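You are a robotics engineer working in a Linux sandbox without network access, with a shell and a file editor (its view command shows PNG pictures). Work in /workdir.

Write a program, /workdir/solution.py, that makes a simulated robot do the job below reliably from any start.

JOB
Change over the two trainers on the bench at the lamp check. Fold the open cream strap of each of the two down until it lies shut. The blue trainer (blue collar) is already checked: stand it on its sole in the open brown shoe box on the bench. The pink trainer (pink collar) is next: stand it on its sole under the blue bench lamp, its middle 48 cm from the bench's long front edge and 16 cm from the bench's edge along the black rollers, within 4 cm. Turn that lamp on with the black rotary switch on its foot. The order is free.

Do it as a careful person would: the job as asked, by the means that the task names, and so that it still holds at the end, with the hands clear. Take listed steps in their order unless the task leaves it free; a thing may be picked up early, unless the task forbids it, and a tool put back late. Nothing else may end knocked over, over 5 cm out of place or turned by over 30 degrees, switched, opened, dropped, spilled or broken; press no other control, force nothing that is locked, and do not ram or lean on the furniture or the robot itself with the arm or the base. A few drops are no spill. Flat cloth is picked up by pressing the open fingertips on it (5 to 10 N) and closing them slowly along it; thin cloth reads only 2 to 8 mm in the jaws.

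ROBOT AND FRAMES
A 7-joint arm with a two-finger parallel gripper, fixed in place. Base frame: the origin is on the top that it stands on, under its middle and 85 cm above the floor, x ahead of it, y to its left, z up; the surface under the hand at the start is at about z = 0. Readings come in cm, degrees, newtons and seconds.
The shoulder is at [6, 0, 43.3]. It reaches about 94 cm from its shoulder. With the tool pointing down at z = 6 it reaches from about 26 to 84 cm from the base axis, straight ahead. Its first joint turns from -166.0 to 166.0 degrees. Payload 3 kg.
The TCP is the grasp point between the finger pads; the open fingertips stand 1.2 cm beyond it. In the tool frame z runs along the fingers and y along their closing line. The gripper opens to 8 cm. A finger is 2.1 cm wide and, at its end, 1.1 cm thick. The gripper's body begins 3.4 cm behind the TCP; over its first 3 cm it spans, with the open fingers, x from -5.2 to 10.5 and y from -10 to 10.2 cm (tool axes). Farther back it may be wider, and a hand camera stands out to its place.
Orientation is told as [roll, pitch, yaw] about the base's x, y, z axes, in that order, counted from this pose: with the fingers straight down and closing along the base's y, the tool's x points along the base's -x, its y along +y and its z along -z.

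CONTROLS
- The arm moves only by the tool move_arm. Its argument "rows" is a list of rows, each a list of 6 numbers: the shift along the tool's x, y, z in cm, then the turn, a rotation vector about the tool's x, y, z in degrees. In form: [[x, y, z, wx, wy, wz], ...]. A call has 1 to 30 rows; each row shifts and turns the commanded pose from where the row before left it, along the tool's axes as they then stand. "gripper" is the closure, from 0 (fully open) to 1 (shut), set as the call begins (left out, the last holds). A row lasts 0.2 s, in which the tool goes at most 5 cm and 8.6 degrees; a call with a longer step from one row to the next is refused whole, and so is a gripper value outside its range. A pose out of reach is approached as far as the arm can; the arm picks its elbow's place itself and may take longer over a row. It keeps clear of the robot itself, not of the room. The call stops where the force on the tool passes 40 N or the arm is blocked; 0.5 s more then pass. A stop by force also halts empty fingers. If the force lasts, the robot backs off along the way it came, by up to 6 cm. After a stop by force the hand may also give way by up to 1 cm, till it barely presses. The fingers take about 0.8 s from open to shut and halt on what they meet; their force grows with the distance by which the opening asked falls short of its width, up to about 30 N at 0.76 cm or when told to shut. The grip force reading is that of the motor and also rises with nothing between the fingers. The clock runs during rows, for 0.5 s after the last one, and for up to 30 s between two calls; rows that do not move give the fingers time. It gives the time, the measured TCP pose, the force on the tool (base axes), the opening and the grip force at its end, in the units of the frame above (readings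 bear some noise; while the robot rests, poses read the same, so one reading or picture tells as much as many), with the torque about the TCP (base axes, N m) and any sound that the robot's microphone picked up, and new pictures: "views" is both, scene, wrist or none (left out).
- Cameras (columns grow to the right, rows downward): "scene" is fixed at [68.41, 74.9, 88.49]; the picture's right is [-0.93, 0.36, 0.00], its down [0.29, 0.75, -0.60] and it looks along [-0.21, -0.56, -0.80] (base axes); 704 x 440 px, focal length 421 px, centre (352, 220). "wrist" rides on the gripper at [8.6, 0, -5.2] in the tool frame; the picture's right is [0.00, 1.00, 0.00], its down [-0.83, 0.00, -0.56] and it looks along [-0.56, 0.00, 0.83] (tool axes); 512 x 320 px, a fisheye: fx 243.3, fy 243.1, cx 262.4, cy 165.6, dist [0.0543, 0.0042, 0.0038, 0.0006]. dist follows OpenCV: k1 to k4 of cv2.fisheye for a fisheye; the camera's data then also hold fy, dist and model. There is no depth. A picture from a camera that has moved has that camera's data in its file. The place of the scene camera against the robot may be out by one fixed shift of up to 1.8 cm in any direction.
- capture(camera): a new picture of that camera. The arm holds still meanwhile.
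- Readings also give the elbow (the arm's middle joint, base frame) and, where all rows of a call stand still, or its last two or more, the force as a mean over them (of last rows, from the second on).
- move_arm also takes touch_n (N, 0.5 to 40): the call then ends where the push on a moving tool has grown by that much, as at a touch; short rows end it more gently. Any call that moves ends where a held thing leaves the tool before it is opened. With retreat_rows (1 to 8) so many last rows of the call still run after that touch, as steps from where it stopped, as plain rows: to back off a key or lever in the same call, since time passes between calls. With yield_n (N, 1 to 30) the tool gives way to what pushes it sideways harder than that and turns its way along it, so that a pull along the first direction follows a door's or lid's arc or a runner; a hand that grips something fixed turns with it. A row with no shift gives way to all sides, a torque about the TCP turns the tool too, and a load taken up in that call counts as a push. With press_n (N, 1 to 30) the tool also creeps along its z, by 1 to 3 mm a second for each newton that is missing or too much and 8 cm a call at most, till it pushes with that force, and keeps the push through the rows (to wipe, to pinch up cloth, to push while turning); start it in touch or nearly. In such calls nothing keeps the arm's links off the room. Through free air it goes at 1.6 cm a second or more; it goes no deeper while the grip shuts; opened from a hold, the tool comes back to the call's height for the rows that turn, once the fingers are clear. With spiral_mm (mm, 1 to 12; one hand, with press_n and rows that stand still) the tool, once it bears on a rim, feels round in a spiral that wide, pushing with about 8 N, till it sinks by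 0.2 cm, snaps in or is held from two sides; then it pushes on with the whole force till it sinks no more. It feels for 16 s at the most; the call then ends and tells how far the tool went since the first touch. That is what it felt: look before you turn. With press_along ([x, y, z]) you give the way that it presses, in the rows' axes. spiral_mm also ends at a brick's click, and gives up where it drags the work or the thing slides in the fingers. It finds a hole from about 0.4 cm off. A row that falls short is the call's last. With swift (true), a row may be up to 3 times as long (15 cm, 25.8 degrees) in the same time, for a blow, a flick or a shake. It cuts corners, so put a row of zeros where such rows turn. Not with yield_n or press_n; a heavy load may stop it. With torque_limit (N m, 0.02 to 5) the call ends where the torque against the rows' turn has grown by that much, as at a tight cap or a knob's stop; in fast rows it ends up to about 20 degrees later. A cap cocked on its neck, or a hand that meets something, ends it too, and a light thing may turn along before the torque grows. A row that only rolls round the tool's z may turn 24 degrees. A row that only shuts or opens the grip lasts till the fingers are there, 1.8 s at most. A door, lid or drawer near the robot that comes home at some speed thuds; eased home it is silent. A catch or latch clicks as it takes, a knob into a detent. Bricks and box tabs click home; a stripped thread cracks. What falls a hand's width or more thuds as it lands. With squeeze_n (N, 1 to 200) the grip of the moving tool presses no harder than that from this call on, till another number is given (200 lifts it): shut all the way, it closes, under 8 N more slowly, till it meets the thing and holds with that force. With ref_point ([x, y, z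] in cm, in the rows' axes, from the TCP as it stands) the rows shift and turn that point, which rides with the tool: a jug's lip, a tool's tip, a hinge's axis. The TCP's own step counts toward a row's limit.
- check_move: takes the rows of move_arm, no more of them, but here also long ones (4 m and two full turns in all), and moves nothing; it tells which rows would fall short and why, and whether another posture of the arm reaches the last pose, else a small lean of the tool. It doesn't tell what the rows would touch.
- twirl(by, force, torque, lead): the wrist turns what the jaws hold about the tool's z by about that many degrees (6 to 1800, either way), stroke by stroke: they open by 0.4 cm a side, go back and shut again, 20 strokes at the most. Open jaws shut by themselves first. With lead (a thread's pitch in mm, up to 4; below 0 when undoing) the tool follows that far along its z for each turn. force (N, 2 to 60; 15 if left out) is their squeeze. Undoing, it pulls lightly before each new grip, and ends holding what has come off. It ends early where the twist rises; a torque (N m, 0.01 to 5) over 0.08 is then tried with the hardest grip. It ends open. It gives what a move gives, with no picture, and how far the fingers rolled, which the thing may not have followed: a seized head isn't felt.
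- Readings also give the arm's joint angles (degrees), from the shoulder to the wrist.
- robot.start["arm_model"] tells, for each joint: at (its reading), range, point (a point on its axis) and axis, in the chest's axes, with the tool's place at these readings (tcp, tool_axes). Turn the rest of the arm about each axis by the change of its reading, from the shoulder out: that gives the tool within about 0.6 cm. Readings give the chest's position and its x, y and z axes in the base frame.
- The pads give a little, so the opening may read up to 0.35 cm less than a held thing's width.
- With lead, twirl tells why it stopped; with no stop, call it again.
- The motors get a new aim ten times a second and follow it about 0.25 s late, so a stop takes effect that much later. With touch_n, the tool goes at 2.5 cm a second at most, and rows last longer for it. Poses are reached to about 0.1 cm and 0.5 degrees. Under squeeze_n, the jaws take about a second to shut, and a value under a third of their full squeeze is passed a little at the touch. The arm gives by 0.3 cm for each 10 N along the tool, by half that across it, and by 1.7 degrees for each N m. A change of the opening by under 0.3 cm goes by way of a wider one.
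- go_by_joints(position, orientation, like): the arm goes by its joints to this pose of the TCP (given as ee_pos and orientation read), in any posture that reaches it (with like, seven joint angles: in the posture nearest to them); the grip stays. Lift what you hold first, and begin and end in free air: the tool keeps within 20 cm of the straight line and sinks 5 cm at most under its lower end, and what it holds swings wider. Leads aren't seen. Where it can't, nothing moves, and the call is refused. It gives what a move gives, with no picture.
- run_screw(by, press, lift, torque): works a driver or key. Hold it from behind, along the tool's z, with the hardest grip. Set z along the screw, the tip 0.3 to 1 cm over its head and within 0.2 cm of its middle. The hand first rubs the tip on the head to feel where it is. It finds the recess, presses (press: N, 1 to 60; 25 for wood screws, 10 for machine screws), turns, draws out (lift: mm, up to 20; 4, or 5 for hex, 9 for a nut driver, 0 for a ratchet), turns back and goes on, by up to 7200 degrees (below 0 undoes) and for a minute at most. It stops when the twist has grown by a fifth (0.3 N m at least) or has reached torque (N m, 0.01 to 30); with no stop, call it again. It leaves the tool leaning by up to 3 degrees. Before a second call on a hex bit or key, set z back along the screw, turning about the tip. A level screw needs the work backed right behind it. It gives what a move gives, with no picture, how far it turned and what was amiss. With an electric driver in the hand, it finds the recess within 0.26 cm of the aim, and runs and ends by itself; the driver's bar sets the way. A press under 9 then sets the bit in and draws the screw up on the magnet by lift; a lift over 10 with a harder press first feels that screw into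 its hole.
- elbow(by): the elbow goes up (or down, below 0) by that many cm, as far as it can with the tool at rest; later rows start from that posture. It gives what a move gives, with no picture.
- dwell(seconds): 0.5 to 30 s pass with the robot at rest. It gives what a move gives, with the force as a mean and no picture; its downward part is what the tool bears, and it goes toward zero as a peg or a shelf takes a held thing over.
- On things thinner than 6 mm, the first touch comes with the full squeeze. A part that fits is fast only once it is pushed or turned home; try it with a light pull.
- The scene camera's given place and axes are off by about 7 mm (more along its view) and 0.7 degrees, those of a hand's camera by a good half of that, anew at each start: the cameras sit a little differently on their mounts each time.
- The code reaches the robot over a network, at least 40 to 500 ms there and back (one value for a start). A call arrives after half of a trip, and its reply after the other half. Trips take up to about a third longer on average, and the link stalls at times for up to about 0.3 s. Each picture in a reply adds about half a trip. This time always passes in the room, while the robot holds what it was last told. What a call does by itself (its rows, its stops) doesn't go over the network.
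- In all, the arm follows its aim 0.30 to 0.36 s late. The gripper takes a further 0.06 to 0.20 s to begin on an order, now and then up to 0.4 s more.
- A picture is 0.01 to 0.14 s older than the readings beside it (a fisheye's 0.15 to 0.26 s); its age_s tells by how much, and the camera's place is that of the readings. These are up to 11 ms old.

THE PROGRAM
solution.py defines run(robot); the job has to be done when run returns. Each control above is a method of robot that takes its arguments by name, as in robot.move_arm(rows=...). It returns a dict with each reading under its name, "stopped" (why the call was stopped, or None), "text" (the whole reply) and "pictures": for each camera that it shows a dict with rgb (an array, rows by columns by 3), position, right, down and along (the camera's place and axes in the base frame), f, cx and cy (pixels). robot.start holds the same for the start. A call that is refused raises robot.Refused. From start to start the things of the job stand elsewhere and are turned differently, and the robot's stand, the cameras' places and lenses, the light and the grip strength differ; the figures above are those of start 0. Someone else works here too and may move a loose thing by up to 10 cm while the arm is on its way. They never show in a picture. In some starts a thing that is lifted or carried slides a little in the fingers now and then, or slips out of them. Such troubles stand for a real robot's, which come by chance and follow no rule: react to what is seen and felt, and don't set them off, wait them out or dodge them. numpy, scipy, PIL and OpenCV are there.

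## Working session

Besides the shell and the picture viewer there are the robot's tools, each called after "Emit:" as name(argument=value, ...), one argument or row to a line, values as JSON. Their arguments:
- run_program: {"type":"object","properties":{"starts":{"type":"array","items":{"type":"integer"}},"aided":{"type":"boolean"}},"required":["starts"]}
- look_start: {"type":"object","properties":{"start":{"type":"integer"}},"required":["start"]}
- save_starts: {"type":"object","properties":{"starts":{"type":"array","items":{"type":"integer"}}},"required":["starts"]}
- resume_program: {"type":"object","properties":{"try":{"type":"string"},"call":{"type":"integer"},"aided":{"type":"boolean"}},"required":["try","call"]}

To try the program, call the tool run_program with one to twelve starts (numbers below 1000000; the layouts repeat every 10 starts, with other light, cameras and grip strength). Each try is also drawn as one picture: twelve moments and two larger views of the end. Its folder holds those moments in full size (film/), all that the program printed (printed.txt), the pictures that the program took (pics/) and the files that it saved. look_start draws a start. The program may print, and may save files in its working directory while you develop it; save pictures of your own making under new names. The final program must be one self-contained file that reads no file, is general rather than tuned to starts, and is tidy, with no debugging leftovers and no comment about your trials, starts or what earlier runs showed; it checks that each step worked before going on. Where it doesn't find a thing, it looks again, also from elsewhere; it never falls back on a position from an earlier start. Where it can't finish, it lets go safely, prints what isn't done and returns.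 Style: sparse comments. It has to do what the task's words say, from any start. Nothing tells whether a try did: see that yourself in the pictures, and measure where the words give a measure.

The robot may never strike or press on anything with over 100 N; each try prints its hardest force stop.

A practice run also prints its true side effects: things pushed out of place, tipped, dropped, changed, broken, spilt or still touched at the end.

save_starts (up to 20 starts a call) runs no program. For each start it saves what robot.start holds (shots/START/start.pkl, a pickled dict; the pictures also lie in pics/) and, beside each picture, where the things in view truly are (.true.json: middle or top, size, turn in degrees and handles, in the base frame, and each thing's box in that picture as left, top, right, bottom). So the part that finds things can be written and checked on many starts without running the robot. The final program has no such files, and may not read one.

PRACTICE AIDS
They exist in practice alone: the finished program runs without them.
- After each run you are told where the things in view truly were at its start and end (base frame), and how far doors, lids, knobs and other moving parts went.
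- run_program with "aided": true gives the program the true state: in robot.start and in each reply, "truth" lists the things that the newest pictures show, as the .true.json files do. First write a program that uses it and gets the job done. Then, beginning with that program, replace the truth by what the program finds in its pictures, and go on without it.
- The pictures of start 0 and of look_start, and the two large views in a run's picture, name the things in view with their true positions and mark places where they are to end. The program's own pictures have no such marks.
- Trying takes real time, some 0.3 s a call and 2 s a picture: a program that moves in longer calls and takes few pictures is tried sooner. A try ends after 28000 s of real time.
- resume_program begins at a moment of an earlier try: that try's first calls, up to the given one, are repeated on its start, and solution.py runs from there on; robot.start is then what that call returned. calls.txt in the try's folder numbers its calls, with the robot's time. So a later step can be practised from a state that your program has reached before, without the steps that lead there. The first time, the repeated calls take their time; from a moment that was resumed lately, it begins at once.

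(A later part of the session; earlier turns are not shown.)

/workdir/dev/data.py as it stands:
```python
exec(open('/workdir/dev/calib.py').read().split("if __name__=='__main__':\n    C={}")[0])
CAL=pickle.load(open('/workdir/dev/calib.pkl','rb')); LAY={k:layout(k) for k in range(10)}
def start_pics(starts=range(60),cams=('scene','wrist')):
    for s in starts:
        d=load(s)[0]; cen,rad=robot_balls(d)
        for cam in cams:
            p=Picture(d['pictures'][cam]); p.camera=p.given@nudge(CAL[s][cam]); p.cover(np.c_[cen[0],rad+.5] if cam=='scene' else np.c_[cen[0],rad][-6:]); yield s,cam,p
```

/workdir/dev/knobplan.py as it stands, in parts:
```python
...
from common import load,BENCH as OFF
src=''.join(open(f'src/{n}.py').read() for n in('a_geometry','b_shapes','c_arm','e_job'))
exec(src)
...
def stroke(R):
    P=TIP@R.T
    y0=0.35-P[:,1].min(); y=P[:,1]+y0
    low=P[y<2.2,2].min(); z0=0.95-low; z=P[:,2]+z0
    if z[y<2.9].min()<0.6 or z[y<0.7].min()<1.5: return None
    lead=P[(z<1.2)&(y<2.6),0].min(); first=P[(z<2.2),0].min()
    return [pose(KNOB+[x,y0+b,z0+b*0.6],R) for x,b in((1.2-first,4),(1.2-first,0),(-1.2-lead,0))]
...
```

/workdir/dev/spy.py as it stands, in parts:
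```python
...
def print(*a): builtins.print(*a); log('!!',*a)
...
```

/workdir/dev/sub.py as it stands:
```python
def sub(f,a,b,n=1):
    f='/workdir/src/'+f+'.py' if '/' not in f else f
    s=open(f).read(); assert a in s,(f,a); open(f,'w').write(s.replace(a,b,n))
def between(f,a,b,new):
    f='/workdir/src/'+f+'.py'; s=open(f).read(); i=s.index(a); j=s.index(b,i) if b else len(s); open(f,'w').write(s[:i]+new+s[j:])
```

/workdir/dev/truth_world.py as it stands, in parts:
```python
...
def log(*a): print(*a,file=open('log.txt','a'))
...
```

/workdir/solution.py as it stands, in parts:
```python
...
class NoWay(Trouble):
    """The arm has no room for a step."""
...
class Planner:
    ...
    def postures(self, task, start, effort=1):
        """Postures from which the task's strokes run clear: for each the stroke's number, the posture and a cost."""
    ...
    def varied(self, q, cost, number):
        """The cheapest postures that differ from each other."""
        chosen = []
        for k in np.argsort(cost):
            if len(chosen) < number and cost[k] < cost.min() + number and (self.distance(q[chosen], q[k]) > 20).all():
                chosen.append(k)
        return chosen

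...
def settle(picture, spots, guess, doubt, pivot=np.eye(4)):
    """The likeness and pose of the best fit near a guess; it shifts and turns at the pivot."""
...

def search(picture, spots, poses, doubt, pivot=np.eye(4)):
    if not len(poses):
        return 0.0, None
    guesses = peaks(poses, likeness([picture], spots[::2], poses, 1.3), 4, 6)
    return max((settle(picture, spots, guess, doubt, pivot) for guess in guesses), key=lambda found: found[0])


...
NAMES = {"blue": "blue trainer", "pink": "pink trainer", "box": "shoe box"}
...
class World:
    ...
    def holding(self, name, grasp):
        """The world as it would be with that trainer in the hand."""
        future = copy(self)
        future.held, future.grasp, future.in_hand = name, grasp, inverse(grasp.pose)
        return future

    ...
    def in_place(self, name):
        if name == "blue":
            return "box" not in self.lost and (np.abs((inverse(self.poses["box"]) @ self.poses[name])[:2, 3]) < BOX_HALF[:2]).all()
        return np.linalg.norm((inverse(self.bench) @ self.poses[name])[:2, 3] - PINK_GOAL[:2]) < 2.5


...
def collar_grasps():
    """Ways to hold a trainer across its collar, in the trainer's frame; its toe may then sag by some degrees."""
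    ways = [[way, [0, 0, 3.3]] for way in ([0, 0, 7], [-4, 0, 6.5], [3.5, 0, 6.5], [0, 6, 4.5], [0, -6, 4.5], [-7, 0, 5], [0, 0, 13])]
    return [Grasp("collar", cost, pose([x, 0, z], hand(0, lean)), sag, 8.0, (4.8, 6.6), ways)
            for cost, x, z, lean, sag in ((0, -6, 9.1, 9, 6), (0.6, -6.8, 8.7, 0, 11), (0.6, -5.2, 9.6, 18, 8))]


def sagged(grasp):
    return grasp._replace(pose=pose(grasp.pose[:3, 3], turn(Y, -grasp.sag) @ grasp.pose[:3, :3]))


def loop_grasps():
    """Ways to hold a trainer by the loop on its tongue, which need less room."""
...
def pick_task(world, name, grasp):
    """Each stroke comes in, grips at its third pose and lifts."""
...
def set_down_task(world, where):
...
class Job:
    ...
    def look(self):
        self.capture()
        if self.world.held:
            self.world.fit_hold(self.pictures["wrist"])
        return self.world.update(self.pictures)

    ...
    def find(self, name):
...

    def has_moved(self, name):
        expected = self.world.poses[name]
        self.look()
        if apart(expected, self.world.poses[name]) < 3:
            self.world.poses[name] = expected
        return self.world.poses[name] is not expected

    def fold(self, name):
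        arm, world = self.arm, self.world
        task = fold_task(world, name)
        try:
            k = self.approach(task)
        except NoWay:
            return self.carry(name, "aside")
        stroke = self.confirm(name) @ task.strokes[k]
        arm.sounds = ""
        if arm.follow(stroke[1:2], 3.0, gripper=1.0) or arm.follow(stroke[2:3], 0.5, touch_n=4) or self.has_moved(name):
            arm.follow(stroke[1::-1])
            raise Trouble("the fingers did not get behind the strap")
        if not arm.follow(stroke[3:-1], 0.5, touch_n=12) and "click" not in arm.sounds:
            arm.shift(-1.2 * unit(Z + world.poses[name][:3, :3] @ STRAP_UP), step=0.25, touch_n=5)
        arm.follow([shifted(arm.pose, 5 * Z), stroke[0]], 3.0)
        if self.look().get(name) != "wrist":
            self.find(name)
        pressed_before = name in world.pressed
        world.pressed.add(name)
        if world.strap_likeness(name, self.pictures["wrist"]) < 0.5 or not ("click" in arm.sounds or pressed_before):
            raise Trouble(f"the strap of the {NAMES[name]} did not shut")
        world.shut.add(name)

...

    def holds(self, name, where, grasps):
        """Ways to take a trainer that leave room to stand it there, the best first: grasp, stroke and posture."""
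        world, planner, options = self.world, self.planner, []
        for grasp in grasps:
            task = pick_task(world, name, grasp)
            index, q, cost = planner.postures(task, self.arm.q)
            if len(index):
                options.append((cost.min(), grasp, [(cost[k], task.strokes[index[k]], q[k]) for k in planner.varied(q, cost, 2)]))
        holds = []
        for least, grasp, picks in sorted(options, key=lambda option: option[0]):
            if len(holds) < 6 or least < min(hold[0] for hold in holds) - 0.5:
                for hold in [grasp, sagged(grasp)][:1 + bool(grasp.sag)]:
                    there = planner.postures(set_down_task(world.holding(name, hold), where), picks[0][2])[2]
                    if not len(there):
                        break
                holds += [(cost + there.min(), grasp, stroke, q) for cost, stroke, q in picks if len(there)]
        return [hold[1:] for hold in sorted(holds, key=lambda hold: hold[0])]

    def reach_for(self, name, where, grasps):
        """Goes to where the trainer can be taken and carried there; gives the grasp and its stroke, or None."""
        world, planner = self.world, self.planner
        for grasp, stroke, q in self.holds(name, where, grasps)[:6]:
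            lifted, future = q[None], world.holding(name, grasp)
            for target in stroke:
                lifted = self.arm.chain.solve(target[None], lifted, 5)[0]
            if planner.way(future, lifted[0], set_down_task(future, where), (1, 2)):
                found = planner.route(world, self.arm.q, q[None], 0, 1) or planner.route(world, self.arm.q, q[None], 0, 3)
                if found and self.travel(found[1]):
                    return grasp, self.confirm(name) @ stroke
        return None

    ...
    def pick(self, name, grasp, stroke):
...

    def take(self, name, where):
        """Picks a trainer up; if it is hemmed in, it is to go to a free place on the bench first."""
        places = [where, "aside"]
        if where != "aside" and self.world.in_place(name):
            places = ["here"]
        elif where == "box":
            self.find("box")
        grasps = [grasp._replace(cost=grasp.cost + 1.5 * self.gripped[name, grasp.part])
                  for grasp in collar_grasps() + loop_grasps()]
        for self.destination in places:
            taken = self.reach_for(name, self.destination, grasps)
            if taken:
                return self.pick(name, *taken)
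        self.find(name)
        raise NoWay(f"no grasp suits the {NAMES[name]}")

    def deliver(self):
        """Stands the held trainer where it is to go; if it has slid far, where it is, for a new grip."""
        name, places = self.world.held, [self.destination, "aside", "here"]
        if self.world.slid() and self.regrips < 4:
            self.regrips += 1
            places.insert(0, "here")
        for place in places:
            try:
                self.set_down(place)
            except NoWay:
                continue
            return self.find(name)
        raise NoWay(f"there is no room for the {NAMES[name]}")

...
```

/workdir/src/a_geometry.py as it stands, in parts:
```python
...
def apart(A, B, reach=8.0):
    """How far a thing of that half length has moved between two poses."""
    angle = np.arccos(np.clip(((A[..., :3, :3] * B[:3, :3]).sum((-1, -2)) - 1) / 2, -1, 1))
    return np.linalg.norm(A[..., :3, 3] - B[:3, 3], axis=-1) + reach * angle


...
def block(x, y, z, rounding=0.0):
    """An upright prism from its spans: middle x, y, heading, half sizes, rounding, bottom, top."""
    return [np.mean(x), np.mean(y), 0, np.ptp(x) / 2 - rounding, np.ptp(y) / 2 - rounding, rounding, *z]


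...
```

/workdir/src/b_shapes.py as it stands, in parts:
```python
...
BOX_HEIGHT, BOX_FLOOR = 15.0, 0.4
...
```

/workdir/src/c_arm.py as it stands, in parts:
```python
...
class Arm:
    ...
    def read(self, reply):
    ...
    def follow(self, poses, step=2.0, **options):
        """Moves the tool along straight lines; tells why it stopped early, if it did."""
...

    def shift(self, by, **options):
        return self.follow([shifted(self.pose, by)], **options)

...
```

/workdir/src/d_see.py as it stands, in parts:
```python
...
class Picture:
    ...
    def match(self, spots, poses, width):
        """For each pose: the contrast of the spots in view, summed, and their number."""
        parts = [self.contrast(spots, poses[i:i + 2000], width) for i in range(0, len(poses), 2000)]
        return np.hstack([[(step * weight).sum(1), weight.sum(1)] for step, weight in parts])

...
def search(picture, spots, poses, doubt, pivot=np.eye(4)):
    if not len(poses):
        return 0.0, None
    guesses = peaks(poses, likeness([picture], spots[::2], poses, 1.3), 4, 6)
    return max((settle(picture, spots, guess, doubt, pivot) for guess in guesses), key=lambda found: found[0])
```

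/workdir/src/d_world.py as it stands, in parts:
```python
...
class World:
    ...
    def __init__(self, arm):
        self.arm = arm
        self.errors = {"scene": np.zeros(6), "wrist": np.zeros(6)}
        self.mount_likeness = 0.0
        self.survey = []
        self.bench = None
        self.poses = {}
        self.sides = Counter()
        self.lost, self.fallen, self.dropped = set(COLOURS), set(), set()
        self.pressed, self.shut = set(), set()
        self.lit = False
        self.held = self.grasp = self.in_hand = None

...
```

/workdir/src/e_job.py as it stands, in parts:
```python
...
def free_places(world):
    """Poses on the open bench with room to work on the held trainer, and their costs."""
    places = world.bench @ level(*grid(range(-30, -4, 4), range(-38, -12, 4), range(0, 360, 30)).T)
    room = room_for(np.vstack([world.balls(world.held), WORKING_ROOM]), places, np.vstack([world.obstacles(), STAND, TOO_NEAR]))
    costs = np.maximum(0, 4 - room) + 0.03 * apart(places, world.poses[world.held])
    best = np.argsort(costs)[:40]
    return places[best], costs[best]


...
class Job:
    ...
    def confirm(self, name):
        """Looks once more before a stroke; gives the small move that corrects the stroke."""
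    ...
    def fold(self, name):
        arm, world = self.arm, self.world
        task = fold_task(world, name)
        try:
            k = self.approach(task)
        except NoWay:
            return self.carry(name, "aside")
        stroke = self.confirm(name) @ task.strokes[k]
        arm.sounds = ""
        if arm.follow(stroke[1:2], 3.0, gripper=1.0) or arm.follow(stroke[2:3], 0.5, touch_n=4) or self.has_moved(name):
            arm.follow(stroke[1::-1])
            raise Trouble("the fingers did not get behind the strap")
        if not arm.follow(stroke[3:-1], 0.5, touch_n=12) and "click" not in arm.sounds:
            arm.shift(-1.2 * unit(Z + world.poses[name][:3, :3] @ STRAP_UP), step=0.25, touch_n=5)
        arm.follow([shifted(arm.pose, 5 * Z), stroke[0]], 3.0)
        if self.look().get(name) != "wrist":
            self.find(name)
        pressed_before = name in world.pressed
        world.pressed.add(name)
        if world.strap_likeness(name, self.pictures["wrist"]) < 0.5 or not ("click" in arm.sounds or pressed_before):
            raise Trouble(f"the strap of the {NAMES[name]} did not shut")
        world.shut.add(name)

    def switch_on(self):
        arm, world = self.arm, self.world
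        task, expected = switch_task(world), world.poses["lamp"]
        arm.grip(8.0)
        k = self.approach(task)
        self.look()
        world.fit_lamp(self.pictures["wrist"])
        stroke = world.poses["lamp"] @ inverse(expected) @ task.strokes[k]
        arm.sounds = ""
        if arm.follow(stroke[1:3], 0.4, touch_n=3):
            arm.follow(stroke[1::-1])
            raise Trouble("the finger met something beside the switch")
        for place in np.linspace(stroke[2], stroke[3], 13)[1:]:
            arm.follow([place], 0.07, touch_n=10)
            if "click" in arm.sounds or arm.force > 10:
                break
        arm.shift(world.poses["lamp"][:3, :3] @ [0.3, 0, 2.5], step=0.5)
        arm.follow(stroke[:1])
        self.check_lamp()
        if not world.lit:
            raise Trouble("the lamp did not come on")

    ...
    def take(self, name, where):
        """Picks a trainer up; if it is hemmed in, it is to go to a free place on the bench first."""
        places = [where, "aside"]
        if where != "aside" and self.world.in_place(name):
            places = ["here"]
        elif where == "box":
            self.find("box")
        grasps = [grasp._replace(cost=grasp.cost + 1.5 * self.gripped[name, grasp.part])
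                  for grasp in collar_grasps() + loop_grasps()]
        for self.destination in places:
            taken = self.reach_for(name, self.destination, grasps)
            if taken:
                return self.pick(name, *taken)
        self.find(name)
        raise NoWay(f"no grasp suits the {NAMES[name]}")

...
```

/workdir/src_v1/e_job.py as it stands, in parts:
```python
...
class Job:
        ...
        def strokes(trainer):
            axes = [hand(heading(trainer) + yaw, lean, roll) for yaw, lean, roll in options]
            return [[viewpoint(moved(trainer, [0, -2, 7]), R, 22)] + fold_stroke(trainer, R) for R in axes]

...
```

```bash
cd /workdir && cat > /tmp/ed.py <<'EOF'
exec(open('/workdir/dev/sub.py').read())
sub('b_shapes','''BOX = [block((s * 13.7, s * 14), (-11.75, 11.75), (0, BOX_HEIGHT)) for s in (-1, 1)] + \\
      [block((-14, 14), (s * 11.45, s * 11.75), (0, BOX_HEIGHT)) for s in (-1, 1)]''','''BOX = [block((s * 13.7, s * 15), (-12.7, 12.7), (0, BOX_HEIGHT)) for s in (-1, 1)] + \\
      [block((-15, 15), (s * 11.45, s * 12.7), (0, BOX_HEIGHT)) for s in (-1, 1)]''')
sub('c_arm','''    def shift(self, by, **options):''','''    def push(self, poses, step, limit):
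        """Goes from pose to pose till something clicks or resists; tells whether it met no resistance."""
        self.sounds = ""
        for place in poses:
            self.follow([place], step, touch_n=10)
            if self.force > limit or "click" in self.sounds:
                break
        return self.force <= limit

    def shift(self, by, **options):''')
sub('e_job','''        stroke = self.confirm(name) @ task.strokes[k]
        arm.sounds = ""
''','''        stroke = self.confirm(name) @ task.strokes[k]
''')
sub('e_job','''if not arm.follow(stroke[3:-1], 0.5, touch_n=12) and "click" not in arm.sounds:''','''if arm.push(stroke[3:-1], 0.35, 8) and "click" not in arm.sounds:''')
sub('e_job','''        arm.sounds = ""
        if arm.follow(stroke[1:3], 0.4, touch_n=3):''','''        if arm.follow(stroke[1:3], 0.4, touch_n=3):''')
sub('e_job','''        for place in np.linspace(stroke[2], stroke[3], 13)[1:]:
            arm.follow([place], 0.07, touch_n=10)
            if "click" in arm.sounds or arm.force > 10:
                break
''','''        arm.push(np.linspace(stroke[2], stroke[3], 13)[1:], 0.07, 10)
''')
sub('e_job','''    best = np.argsort(costs)[:40]''','''    costs += 5 * sum(apart(places, T) < 10 for T in world.cramped)
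    best = np.argsort(costs)[:40]''')
sub('e_job','''        for self.destination in places:
''','''        for self.destination in places:
            if self.destination == "aside":
                self.world.cramped.append(self.world.poses[name])
''')
sub('e_job','places = [where, "aside"]','places = dict.fromkeys([where, "aside"])')
sub('d_world','''        self.lit = False\n''','''        self.cramped = []\n        self.lit = False\n''')
EOF
python /tmp/ed.py; dev/build dev/spy.py; export OMP_NUM_THREADS=1; (python dev/mock.py l 0 1 2 3 4 > /tmp/m1.txt 2>&1 &  python dev/mock.py l 5 6 7 8 9 > /tmp/m2.txt 2>&1; wait); cat /tmp/m1.txt /tmp/m2.txt | sed -E 's/ [0-9]+s\/[0-9]+//2g; s/ (reac|pick|surv)//g' | cut -c1-400
```

```text
0 OK 60s/45 fold G6/2,-0,1 set_>box(19,-8,-3) fold NOROUTE swit G6/2,-0,1 set_>lamp(-16,-48,-135)
1 OK 65s/55 fold NOROUTE G2/-5,0,1 NOROUTE set_>box(15,-14,145) G2/3,0,0 set_>aside(-22,-14,150) fold fold swit G6/2,-0,1 set_>lamp(-16,-48,-135)
2 OK 68s/58 G6/2,-0,1 set_>aside(-14,-38,-150) fold fold NOROUTE G2/3,-0,1 set_>box(19,-14,-28) fold swit G6/2,-0,1 set_>lamp(-16,-48,-105)
3 OK 89s/53 NOROUTE NOROUTE G2/2,-3,0 set_>aside(-10,-34,-90) fold fold G6/2,-0,1 set_>box(17,-13,-56) fold NOROUTE swit G6/2,-0,1 set_>lamp(-16,-48,-135)
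4 OK 89s/62 NOROUTE G2/3,3,-0 set_>aside(-10,-38,-120) fold fold G6/2,-0,1 set_>box(17,-14,-18) G6/0,0,1 set_>aside(-14,-14,0) fold fold NOROUTE swit G6/2,-0,1 set_>lamp(-16,-48,-135)
5 OK 47s/35 fold G6/2,-0,1 set_>box(19,-9,8) fold swit G6/2,-0,1 set_>lamp(-16,-48,-120)
6 OK 55s/41 fold G2/3,-0,1 set_>box(15,-15,-112) fold swit G6/2,-0,1 set_>lamp(-16,-48,-120)
7 OK 52s/52 fold NOROUTE G2/-5,0,1 NOROUTE set_>box(17,-10,-142) fold swit G6/2,-0,1 set_>lamp(-16,-48,-120)
8 OK 52s/40 fold G6/2,-0,1 set_>box(12,-13,0) fold swit G2/2,3,0 set_>lamp(-16,-48,-150)
9 OK 81s/56 fold NOROUTE NOROUTE G2/-3,0,-1 set_>aside(-14,-30,120) G2/0,0,1 set_>box(16,-15,-137) fold swit G6/2,-0,1 set_>lamp(-16,-48,-135)
```

```bash
cd /workdir && python - <<'EOF'
import glob,re
n=0;c=0
for f in sorted(glob.glob('runs/*/log.txt')):
    L=open(f).read().split('\n'); 
    if not any(l.startswith('PICK') for l in L): continue
    n+=1; t0=None
    for i,l in enumerate(L):
        if l.startswith('PICK'): c+=1; t0=i
        if l.startswith('!!') and ('slipped' in l or 'slid' in l) and t0:
            mv=[x for x in L[t0:i] if re.match(r'   \d+ ',x)]
            ts=[float(x.split()[1]) for x in mv]
            print(f[5:16],l[7:20],'calls since grip',len(mv)-3,'t since grip %.0f'%(ts[-1]-ts[2]) if len(ts)>2 else '',re.sub(' +',' ',mv[-1])[:75], '| w0',re.search(r' w([\d.]+)',mv[2]).group(1) if len(mv)>2 else '')
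print(n,'runs',c,'picks')
EOF
```

```text
019_start24 pink trainer  calls since grip 3 t since grip 8  154 294.1 go_b n0 [ -5.8 -31.5 22.1] F[0.3, 0.0, 0.5] w0.01 the held thing | w0 5.73
026_start29 blue trainer  calls since grip 4 t since grip 9  68 120.5 move n1 [ -9.8 -38. 11.9] F[0.1, 0.3, 0.1] w7.93  | w0 5.39
027_start24 blue trainer  calls since grip 1 t since grip 2  56 119.4 move n4 [ -6.3 -33. 10.6] F[0.7, 0.4, -1.4] w5.28  | w0 5.68
029_start37 pink trainer  calls since grip 3 t since grip 11  107 256.6 move n1 [-18.5 -12.2 13.7] F[0.9, 0.2, 0.2] w8.0  | w0 5.66
029_start42 blue trainer  calls since grip 3 t since grip 8  28 77.3 move n1 [-18.1 -40.6 11.8] F[0.4, 0.2, 0.3] w7.98  | w0 5.56
029_start44 pink trainer  calls since grip 1 t since grip 2  144 312.9 move n5 [-12.5 -17.7 10.7] F[-0.4, 0.9, -2.5] w5.37  | w0 5.67
39 runs 171 picks
```

```bash
cd /workdir && cat dev/preset.py | cut -c1-260; dev/brief 029_start37 150 | sed -E 's/ \| box.*//' | grep -B9 -A8 slipped | cut -c1-130
```

```text
_survey=Job.survey
def survey(j):
    w=j.world; w.shut|={'blue','pink'}; w.lit=True; w.fallen.add('pink'); j.arm.grip(8.0); _survey(j)
Job.survey=survey
PICK pink
 100 239.5 move n1 [-27.7 -6.3 16.1] F[-0.5, 0.2, 0.2] w7.97 
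 101 243.5 move n15 [-27.5 -6.3 9.1] F[-0.4, -0.6, 0.0] w7.97 
 102 245.8 move n1 [-27.6 -6.3 9.1] F[-0.4, -0.3, 1.4] w5.66 
 103 247.7 move n4 [-27.6 -6.3 10.6] F[-0.2, -0.1, -3.1] w5.66 
 look| pink HELD [-22.3 -8. 1.4] -18 t4 E0.4/-1/t6
SET_DOWN lamp
 106 254.7 go_b n0 [-18.5 -12.2 13.7] F[0.1, 0.3, -0.4] w0.0 the held thing left the tool; the commanded pose is now the measured 
 107 256.6 move n1 [-18.5 -12.2 13.7] F[0.9, 0.2, 0.2] w8.0 
!! the pink trainer slipped out of the fingers
 look| pink wrist [-17.9 -12.] -38 t0 s0.63 E0.2/-1/t0
REACH_FOR pink lamp
 look| pink wrist [-18. -11.9] -38 t0 s0.67 E0.2/-1/t0
 grasp (([-6. , 0. , 9.1]), ([ 0.2, -0. , -1. ]), (4.8, 6.6)) cpu23
PICK pink
 114 290.3 move n1 [-22.7 -8.3 16.1] F[0.4, 0.5, 0.4] w8.0 
 115 294.4 move n15 [-22.7 -8.2 9.1] F[-0.1, -0.9, -0.9] w8.0 
 116 296.8 move n1 [-22.7 -8.3 9.1] F[-0.1, -0.8, -0.8] w5.64 
```

```bash
cd /workdir && dev/build dev/spy.py dev/preset.py
```

```text
(no output)
```

Emit:
resume_program(
  try="019_start24",
  call=154,
  aided=true,
)

```text
start 24: the program ran to its end; ended at 401 s after 54 calls; force stops 0; side effects: none; picture: runs/030_start24/film.png
truly, at the start (base frame, cm): hook-and-loop strap middle [24.9, -31.8, 9.6], turned to 110.1 degrees (shut 0.0, open 120.0); left trainer middle [19.6, -36.3, 6.6], turned 135.0 degrees; box top [67.8, -30.2, 0.4], turned 129.0 degrees; hook-and-loop strap middle [45.3, -17.7, 9.6], turned to 110.1 degrees (shut 0.0, open 120.0); left trainer middle [43.9, -10.9, 6.6], turned 17.0 degrees; bench UV spot top [19.1, -33.2, 0.0], turned 135.0 degrees; bench lamp switch middle [4.3, -48.1, 4.3], turned to 0.0 degrees (shut 0.0, open 60.0); lid middle [13.8, -53.4, 14.4], turned 135.0 degrees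; water bottle middle [13.8, -53.4, 7.4], turned 135.0 degrees; conveyor speed switch middle [55.2, -35.4, 34.0], turned to 0.0 degrees (shut 0.0, open 60.0); ledge lamp switch middle [55.2, -35.4, 42.5], turned to 60.0 degrees (shut 0.0, open 60.0); conveyor roller middle [26.6, -50.5, -1.7], turned to 0.0 degrees (shut 0.0, open 360.0); conveyor roller middle [30.2, -54.1, -1.7], turned to 0.0 degrees (shut 0.0, open 360.0); conveyor stop button middle [60.3, -40.5, 34.0], slid to -0.0 (shut 0.0, open 0.4); outfeed curtain strip middle [46.2, -70.6, 11.2], turned to -0.0 degrees (shut 0.0, open 80.0); heater switch middle [60.3, -40.5, 42.5], turned to 60.0 degrees (shut 0.0, open 60.0)
truly, at the end (base frame, cm): hook-and-loop strap middle [66.7, -30.4, 9.8], turned to -0.0 degrees (shut 0.0, open 120.0); left trainer middle [66.9, -31.1, 7.0], turned -65.0 degrees; hook-and-loop strap middle [20.9, -31.4, 9.4], turned to -0.0 degrees (shut 0.0, open 120.0); left trainer middle [20.2, -31.5, 6.6], turned -164.0 degrees; bench lamp switch middle [4.3, -48.1, 4.3], turned to 60.0 degrees (shut 0.0, open 60.0); conveyor speed switch middle [55.2, -35.4, 34.0], turned to 0.0 degrees (shut 0.0, open 60.0); lid middle [13.8, -53.4, 14.4], turned 135.0 degrees; ledge lamp switch middle [55.2, -35.4, 42.5], turned to 60.0 degrees (shut 0.0, open 60.0); conveyor stop button middle [60.3, -40.5, 34.0], slid to -0.0 (shut 0.0, open 0.4); conveyor roller middle [26.6, -50.5, -1.7], turned to -1.7 degrees (shut 0.0, open 360.0); water bottle middle [13.8, -53.4, 7.4], turned 135.0 degrees; heater switch middle [60.3, -40.5, 42.5], turned to 60.0 degrees (shut 0.0, open 60.0); conveyor roller middle [30.2, -54.1, -1.7], turned to 0.0 degrees (shut 0.0, open 360.0); conveyor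 roller middle [33.8, -57.7, -1.7], turned to 0.0 degrees (shut 0.0, open 360.0); conveyor start button middle [65.4, -45.6, 34.0], slid to -0.0 (shut 0.0, open 0.4); cement cup middle [-6.4, -34.6, 2.5], turned 135.0 degrees
truly, parts that move: hook-and-loop strap turns from 0 (shut) to 120 (open) degrees: 110.1 at the start, 110.1 to 110.1 on the way, 110.1 at the end; hook-and-loop strap turns from 0 (shut) to 120 (open) degrees: 110.1 at the start, -0 to 110.1 on the way, -0 at the end; bench lamp switch turns from 0 (shut) to 60 (open) degrees: 0 at the start, 0 to 60 on the way, 60 at the end; conveyor speed switch turns from 0 (shut) to 60 (open) degrees: 0 at the start, 0 to 0 on the way, 0 at the end; ledge lamp switch turns from 0 (shut) to 60 (open) degrees: 60 at the start, 60 to 60 on the way, 60 at the end; conveyor roller turns from 0 (shut) to 360 (open) degrees: 0 at the start, -1.7 to 0 on the way, -1.7 at the end; conveyor roller turns from 0 (shut) to 360 (open) degrees: 0 at the start, 0 to 0 on the way, 0 at the end; conveyor stop button slides from 0 (shut) to 4 (open) mm: -0 at the start, -0 to -0 on the way, -0 at the end
```

```bash
cd /workdir && dev/brief 030_start24 170 | sed -E 's/ \| box.*//; s/\| blue[^|]*//' | cut -c1-130 | head -24
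```

```text
 look 
 3 300.1 move n1 [ -5.6 -31.7 22.1] F[-0.1, -0.1, -0.6] w7.92 
SURVEY
 look | pink wrist [ -7.1 -33.7 4.8] 156 t96 s0.55 E0.1/0/t96
STAND_UP pink
 9 313.0 move n1 [-11.2 -34.8 14.9] F[-0.4, 0.3, -0.3] w0.0 
 10 316.8 move n19 [-11.1 -34.8 10.8] F[-0.7, 0.7, 1.7] w0.0 s 16: touch 
 11 323.5 move n30 [ -8.7 -28.4 9.8] F[0.0, 3.0, 3.2] w0.0 
 12 326.3 move n10 [ -7.9 -26.4 8.8] F[2.0, 2.2, 3.3] w0.0 
 13 328.3 move n6 [ -7.8 -26. 13.7] F[-0.2, 0.4, 0.2] w0.0 
FIND pink
 look | pink wrist [ -4.9 -30.3] 145 t0 s0.68 E0.3/-0/t1
REACH_FOR pink lamp
 look| pink wrist [ -4.9 -30.1] 143 t0 s0.53 E0.2/-2/t1
 grasp (([-1.9, 0. , 13. ]), ([ 0.2, -0.3, -0.9]), (0.6, 2.6)) cpu11
PICK pink
 25 358.2 move n1 [ -3.4 -31.4 16. ] F[0.7, -0.1, 0.1] w5.5 
 26 360.6 move n8 [ -3.4 -31.3 13. ] F[0.0, -0.3, -0.3] w5.5 
 27 362.0 move n1 [ -3.4 -31.3 13.1] F[-1.3, -1.6, 0.7] w1.56 
 28 363.5 move n4 [ -3.4 -31.2 14.3] F[-0.2, 0.3, -1.5] w1.55 
 look| pink HELD [ -5. -29.9 1.7] 142 t1 E0.4/-1/t2
SET_DOWN lamp
 look| pink HELD [-15.8 -47.8 4. ] -120 t1 E0.4/-1/t2
 36 372.3 move n1 [-15.1 -46.1 16.5] F[0.3, 0.2, -1.8] w1.55 
```

View /workdir/runs/030_start24/film.png

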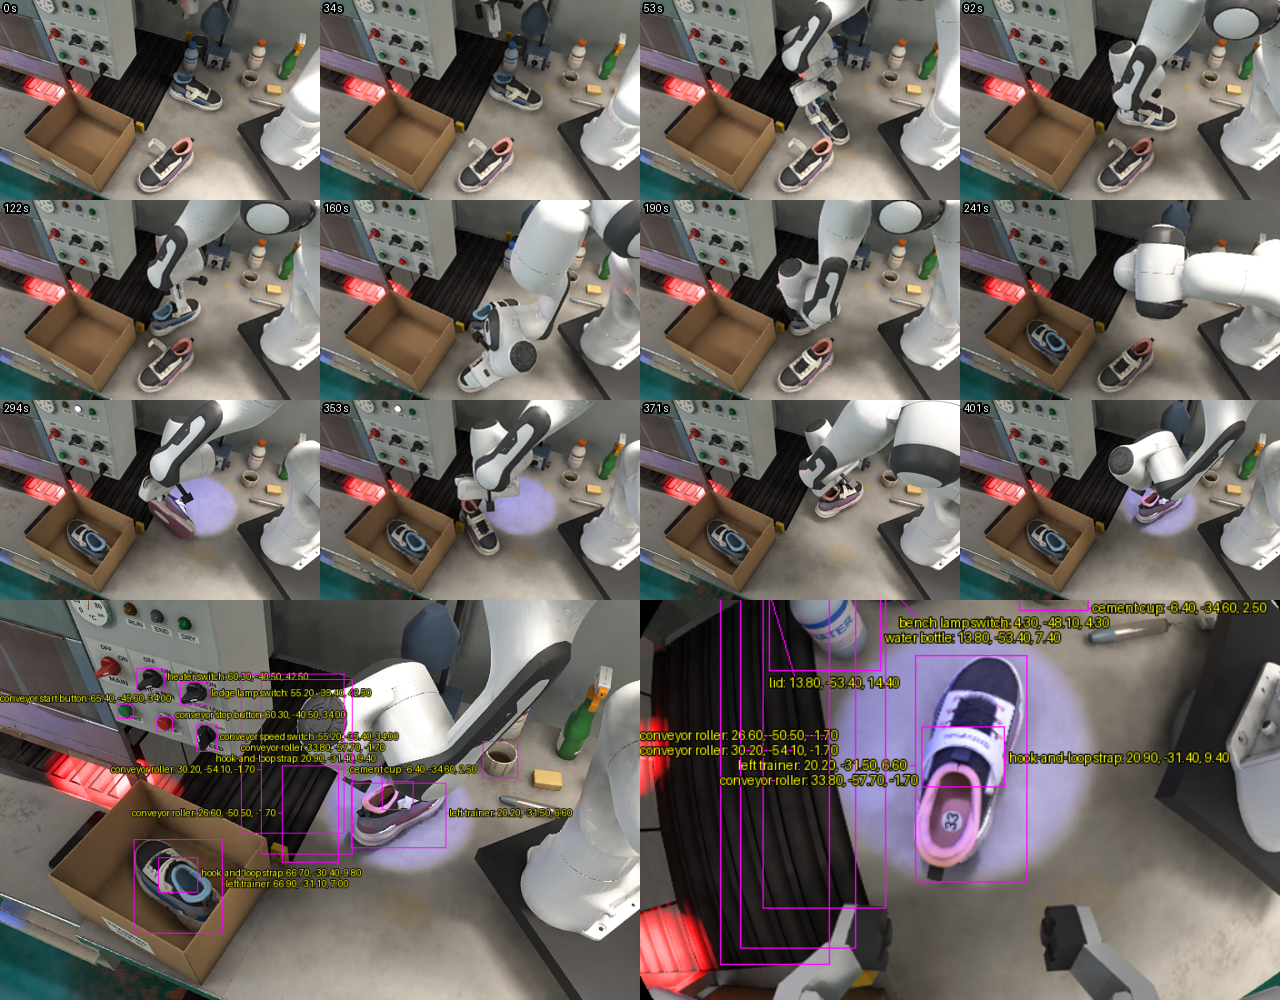

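```bash
cd /workdir && cat > /tmp/ed.py <<'EOF'
exec(open('/workdir/dev/sub.py').read())
between('e_job','    def holds(self','    def reach_for','''    def cost_of_setting_down(self, name, where, grasp, q):
        holds = [grasp, sagged(grasp)] if grasp.sag else [grasp]
        tasks = [set_down_task(self.world.holding(name, hold), where) for hold in holds]
        return max(self.planner.postures(task, q)[2].min(initial=np.inf) for task in tasks)

    def holds(self, name, where, grasps):
        """Ways to take a trainer that leave room to stand it there, the best first: grasp, stroke and posture."""
        options, holds = [], []
        for grasp in grasps:
            task = pick_task(self.world, name, grasp)
            index, q, cost = self.planner.postures(task, self.arm.q)
            if len(index):
                picks = [(cost[k], task.strokes[index[k]], q[k]) for k in self.planner.varied(q, cost, 2)]
                options.append((cost.min(), grasp, picks))
        for least, grasp, picks in sorted(options, key=lambda option: option[0]):
            if len(holds) < 6 or least < min(hold[0] for hold in holds) - 0.5:
                there = self.cost_of_setting_down(name, where, grasp, picks[0][2])
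                holds += [(cost + there, grasp, stroke, q) for cost, stroke, q in picks if there < np.inf]
        return [hold[1:] for hold in sorted(holds, key=lambda hold: hold[0])]

''')
between('e_job','    def take(self','    def deliver','''    def take(self, name, where):
        """Picks a trainer up; if it is hemmed in, it is to go to a free place on the bench first."""
        world = self.world
        if where != "aside" and world.in_place(name):
            places = ["here"]
        else:
            places = dict.fromkeys([where, "aside"])
        if "box" in places:
            self.find("box")
        grasps = [grasp._replace(cost=grasp.cost + 1.5 * self.gripped[name, grasp.part])
                  for grasp in collar_grasps() + loop_grasps()]
        for place in places:
            if place == "aside":
                world.cramped.append(world.poses[name])
            taken = self.reach_for(name, place, grasps)
            if taken:
                self.destination = place
                return self.pick(name, *taken)
        self.find(name)
        raise NoWay(f"no grasp suits the {NAMES[name]}")

''')
between('e_job','    def has_moved','    def fold(self','''    def has_moved(self, name):
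        expected = self.world.poses[name]
        self.look()
        if apart(expected, self.world.poses[name]) > 3:
            return True
        self.world.poses[name] = expected
        return False

''')
sub('d_see','def search(picture, spots, poses, doubt, pivot=np.eye(4)):','def search(picture, spots, poses, doubt):')
sub('d_see','settle(picture, spots, guess, doubt, pivot) for guess','settle(picture, spots, guess, doubt) for guess')
EOF
python /tmp/ed.py; dev/build; python - <<'EOF'
import ast,re,collections
src=open('/workdir/solution.py').read(); t=ast.parse(src)
names=set()
for n in ast.walk(t):
    if isinstance(n,(ast.FunctionDef,ast.ClassDef)): names.add(n.name)
    if isinstance(n,ast.Name) and isinstance(n.ctx,ast.Store): names.add(n.id)
    if isinstance(n,ast.Attribute) and isinstance(n.ctx,ast.Store): names.add(n.attr)
    if isinstance(n,ast.alias): names.add(n.asname or n.name)
    if isinstance(n,ast.arg): names.add(n.arg)
loads=collections.Counter([n.id for n in ast.walk(t) if isinstance(n,ast.Name) and isinstance(n.ctx,ast.Load)]+[n.attr for n in ast.walk(t) if isinstance(n,ast.Attribute) and isinstance(n.ctx,ast.Load)])
print([n for n in names if not loads[n]])
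print(len(src.split('\n')),max(map(len,src.split('\n'))),[i+1 for i,l in enumerate(src.split('\n')) if len(l)>130])
print(re.findall(r'.*(?:open\(|truth|pickle|start \d).*',src))
EOF
export OMP_NUM_THREADS=1; (python dev/mock.py r 1 2 3 4 5 > /tmp/m1.txt 2>&1 &  python dev/mock.py r 6 7 8 9 10 > /tmp/m2.txt 2>&1; wait); cat /tmp/m1.txt /tmp/m2.txt | sed -E 's/ [0-9]+s\/[0-9]+//2g; s/ (reac|pick|surv|NOROUTE)//g' | cut -c1-330
```

```text
['__init__', 'run', '_']
1498 137 [362, 632, 993, 1061]
[]
[-24. -38. 194.] [-19. -10. 109.] [ 15. -14.  73.] 1 OK 46s/44 fold G2/3,-0,1 set_>box(15,-14,-107) fold swit G6/2,-0,1 set_>lamp(-16,-48,-135)
[-19. -49. 293.] [-23. -13. 262.] [ 13. -15.  49.] 2 OK 76s/49 G2/2,-5,-0 set_>aside(-14,-34,-150) fold fold G2/3,-0,1 set_>box(13,-15,-107) fold swit G6/3,-0,1 set_>lamp(-16,-48,-120)
[-22. -50. 288.] [-15. -21. 156.] [ 16. -14. 132.] 3 OK 100s/59 G2/2,-5,-0 set_>aside(-14,-38,-60) fold G2/2,-3,0 set_>aside(-14,-38,-150) fold fold G6/2,-0,1 set_>box(16,-14,-48) fold swit G6/2,-0,1 set_>lamp(-16,-48,-120)
[-14. -34. 172.] [-17. -10. 354.] [ 15.  -8. 167.] 4 OK 50s/45 fold G6/2,-0,1 set_>box(15,-8,-13) fold swit G6/2,-0,1 set_>lamp(-16,-48,-135)
[ -6. -40.  84.] [-17.  -7. 323.] [ 18. -12.  89.] 5 OK 72s/48 G2/0,0,1 set_>aside(-14,-30,120) fold fold G2/0,0,1 set_>box(18,-12,-91) fold swit G6/2,-0,1 set_>lamp(-16,-48,-105)
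[-14. -48. 133.] [-18.  -7. 228.] [ 17. -13. 122.] 6 OK 43s/47 fold G2/-5,0,1 set_>box(17,-12,146) fold swit G6/2,-0,1 set_>lamp(-16,-48,-120)
[-16. -49. 100.] [-20. -15. 182.] [ 16.  -8. 143.] 7 OK 44s/50 fold G2/-5,0,1 set_>box(16,-8,143) fold swit G6/2,-0,1 set_>lamp(-16,-48,-120)
[-15. -50.  93.] [-21. -19. 293.] [ 15. -13. 106.] 8 OK 51s/43 fold G2/-5,0,-1 set_>box(13,-14,130) fold swit G6/2,-0,1 set_>lamp(-16,-48,-120)
[-16. -44.  23.] [-24. -10. 354.] [ 18. -13. 127.] 9 OK 76s/53 G2/2,-3,0 set_>aside(-14,-30,150) fold fold G6/2,-0,1 set_>box(18,-13,-53) fold swit G6/2,-0,1 set_>lamp(-16,-48,-105)
[-13. -48. 244.] [-22. -18. 313.] [ 17. -13.  27.] 10 OK 73s/49 G6/2,-0,1 set_>aside(-6,-34,-90) fold fold G2/0,0,1 set_>box(17,-12,39) fold swit G6/2,-0,1 set_>lamp(-16,-48,-135)
```

```bash
cd /workdir; wc -l solution.py; awk 'length>130{print FILENAME": "FNR": "length}' solution.py src/*.py; cat dev/build; ls runs | tail -5
```

```text
1497 solution.py
solution.py: 362: 137
solution.py: 632: 133
solution.py: 993: 131
solution.py: 1061: 134
src/c_arm.py: 147: 137
src/d_see.py: 15: 133
src/d_world.py: 216: 131
src/e_job.py: 65: 134
#!/bin/bash
cd /workdir; cat src/a_geometry.py src/b_shapes.py src/c_arm.py src/d_look.py src/d_see.py src/d_world.py src/e_job.py "$@" > solution.py; python -m pyflakes solution.py 2>/dev/null; python -c "import ast;ast.parse(open('solution.py').read())"
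029_start42
029_start44
029_start45
029_start46
030_start24
```

```bash
cd /workdir; for p in 362 632 993 1061; do sed -n "$((p-2)),$((p+2))p" solution.py; echo ---; done
```

```text
            near, far = (P @ inverse(world.in_hand) for P in (level(*T[:, :2, 3].T, heading(T), heights), far))
        else:
            far = far @ pose(np.tile(16 * Z, (n, 1)), turn(X, random.normal(0, 18, n)) @ turn(Y, random.normal(0, 18, n)) @ FINGERS_DOWN)
        solved, found = chain.solve(np.vstack([near, far]), np.vstack([seeds, chain.seeds(far, random)]), 20)
        return np.vstack([solved[found], np.clip(shaken[:2 * n], chain.low, chain.high)])
---

    return np.stack([1.3 * light, -1.3 * light,
                     over(yellow, 0.12, 0.3) * over(red, 0.03, 0.12) * over(red - yellow, 0.15, 0.0) * over(yellow - red, 0.8, 0.55),
                     over(-red, 0.08, 0.4),
                     over(yellow, 0.5, 1.0),
---
    def in_place(self, name):
        if name == "blue":
            return "box" not in self.lost and (np.abs((inverse(self.poses["box"]) @ self.poses[name])[:2, 3]) < BOX_HALF[:2]).all()
        return np.linalg.norm((inverse(self.bench) @ self.poses[name])[:2, 3] - PINK_GOAL[:2]) < 2.5

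---
def collar_grasps():
    """Ways to hold a trainer across its collar, in the trainer's frame; its toe may then sag by some degrees."""
    ways = [[way, [0, 0, 3.3]] for way in ([0, 0, 7], [-4, 0, 6.5], [3.5, 0, 6.5], [0, 6, 4.5], [0, -6, 4.5], [-7, 0, 5], [0, 0, 13])]
    return [Grasp("collar", cost, pose([x, 0, z], hand(0, lean)), sag, 8.0, (4.8, 6.6), ways)
            for cost, x, z, lean, sag in ((0, -6, 9.1, 9, 6), (0.6, -6.8, 8.7, 0, 11), (0.6, -5.2, 9.6, 18, 8))]
---
```

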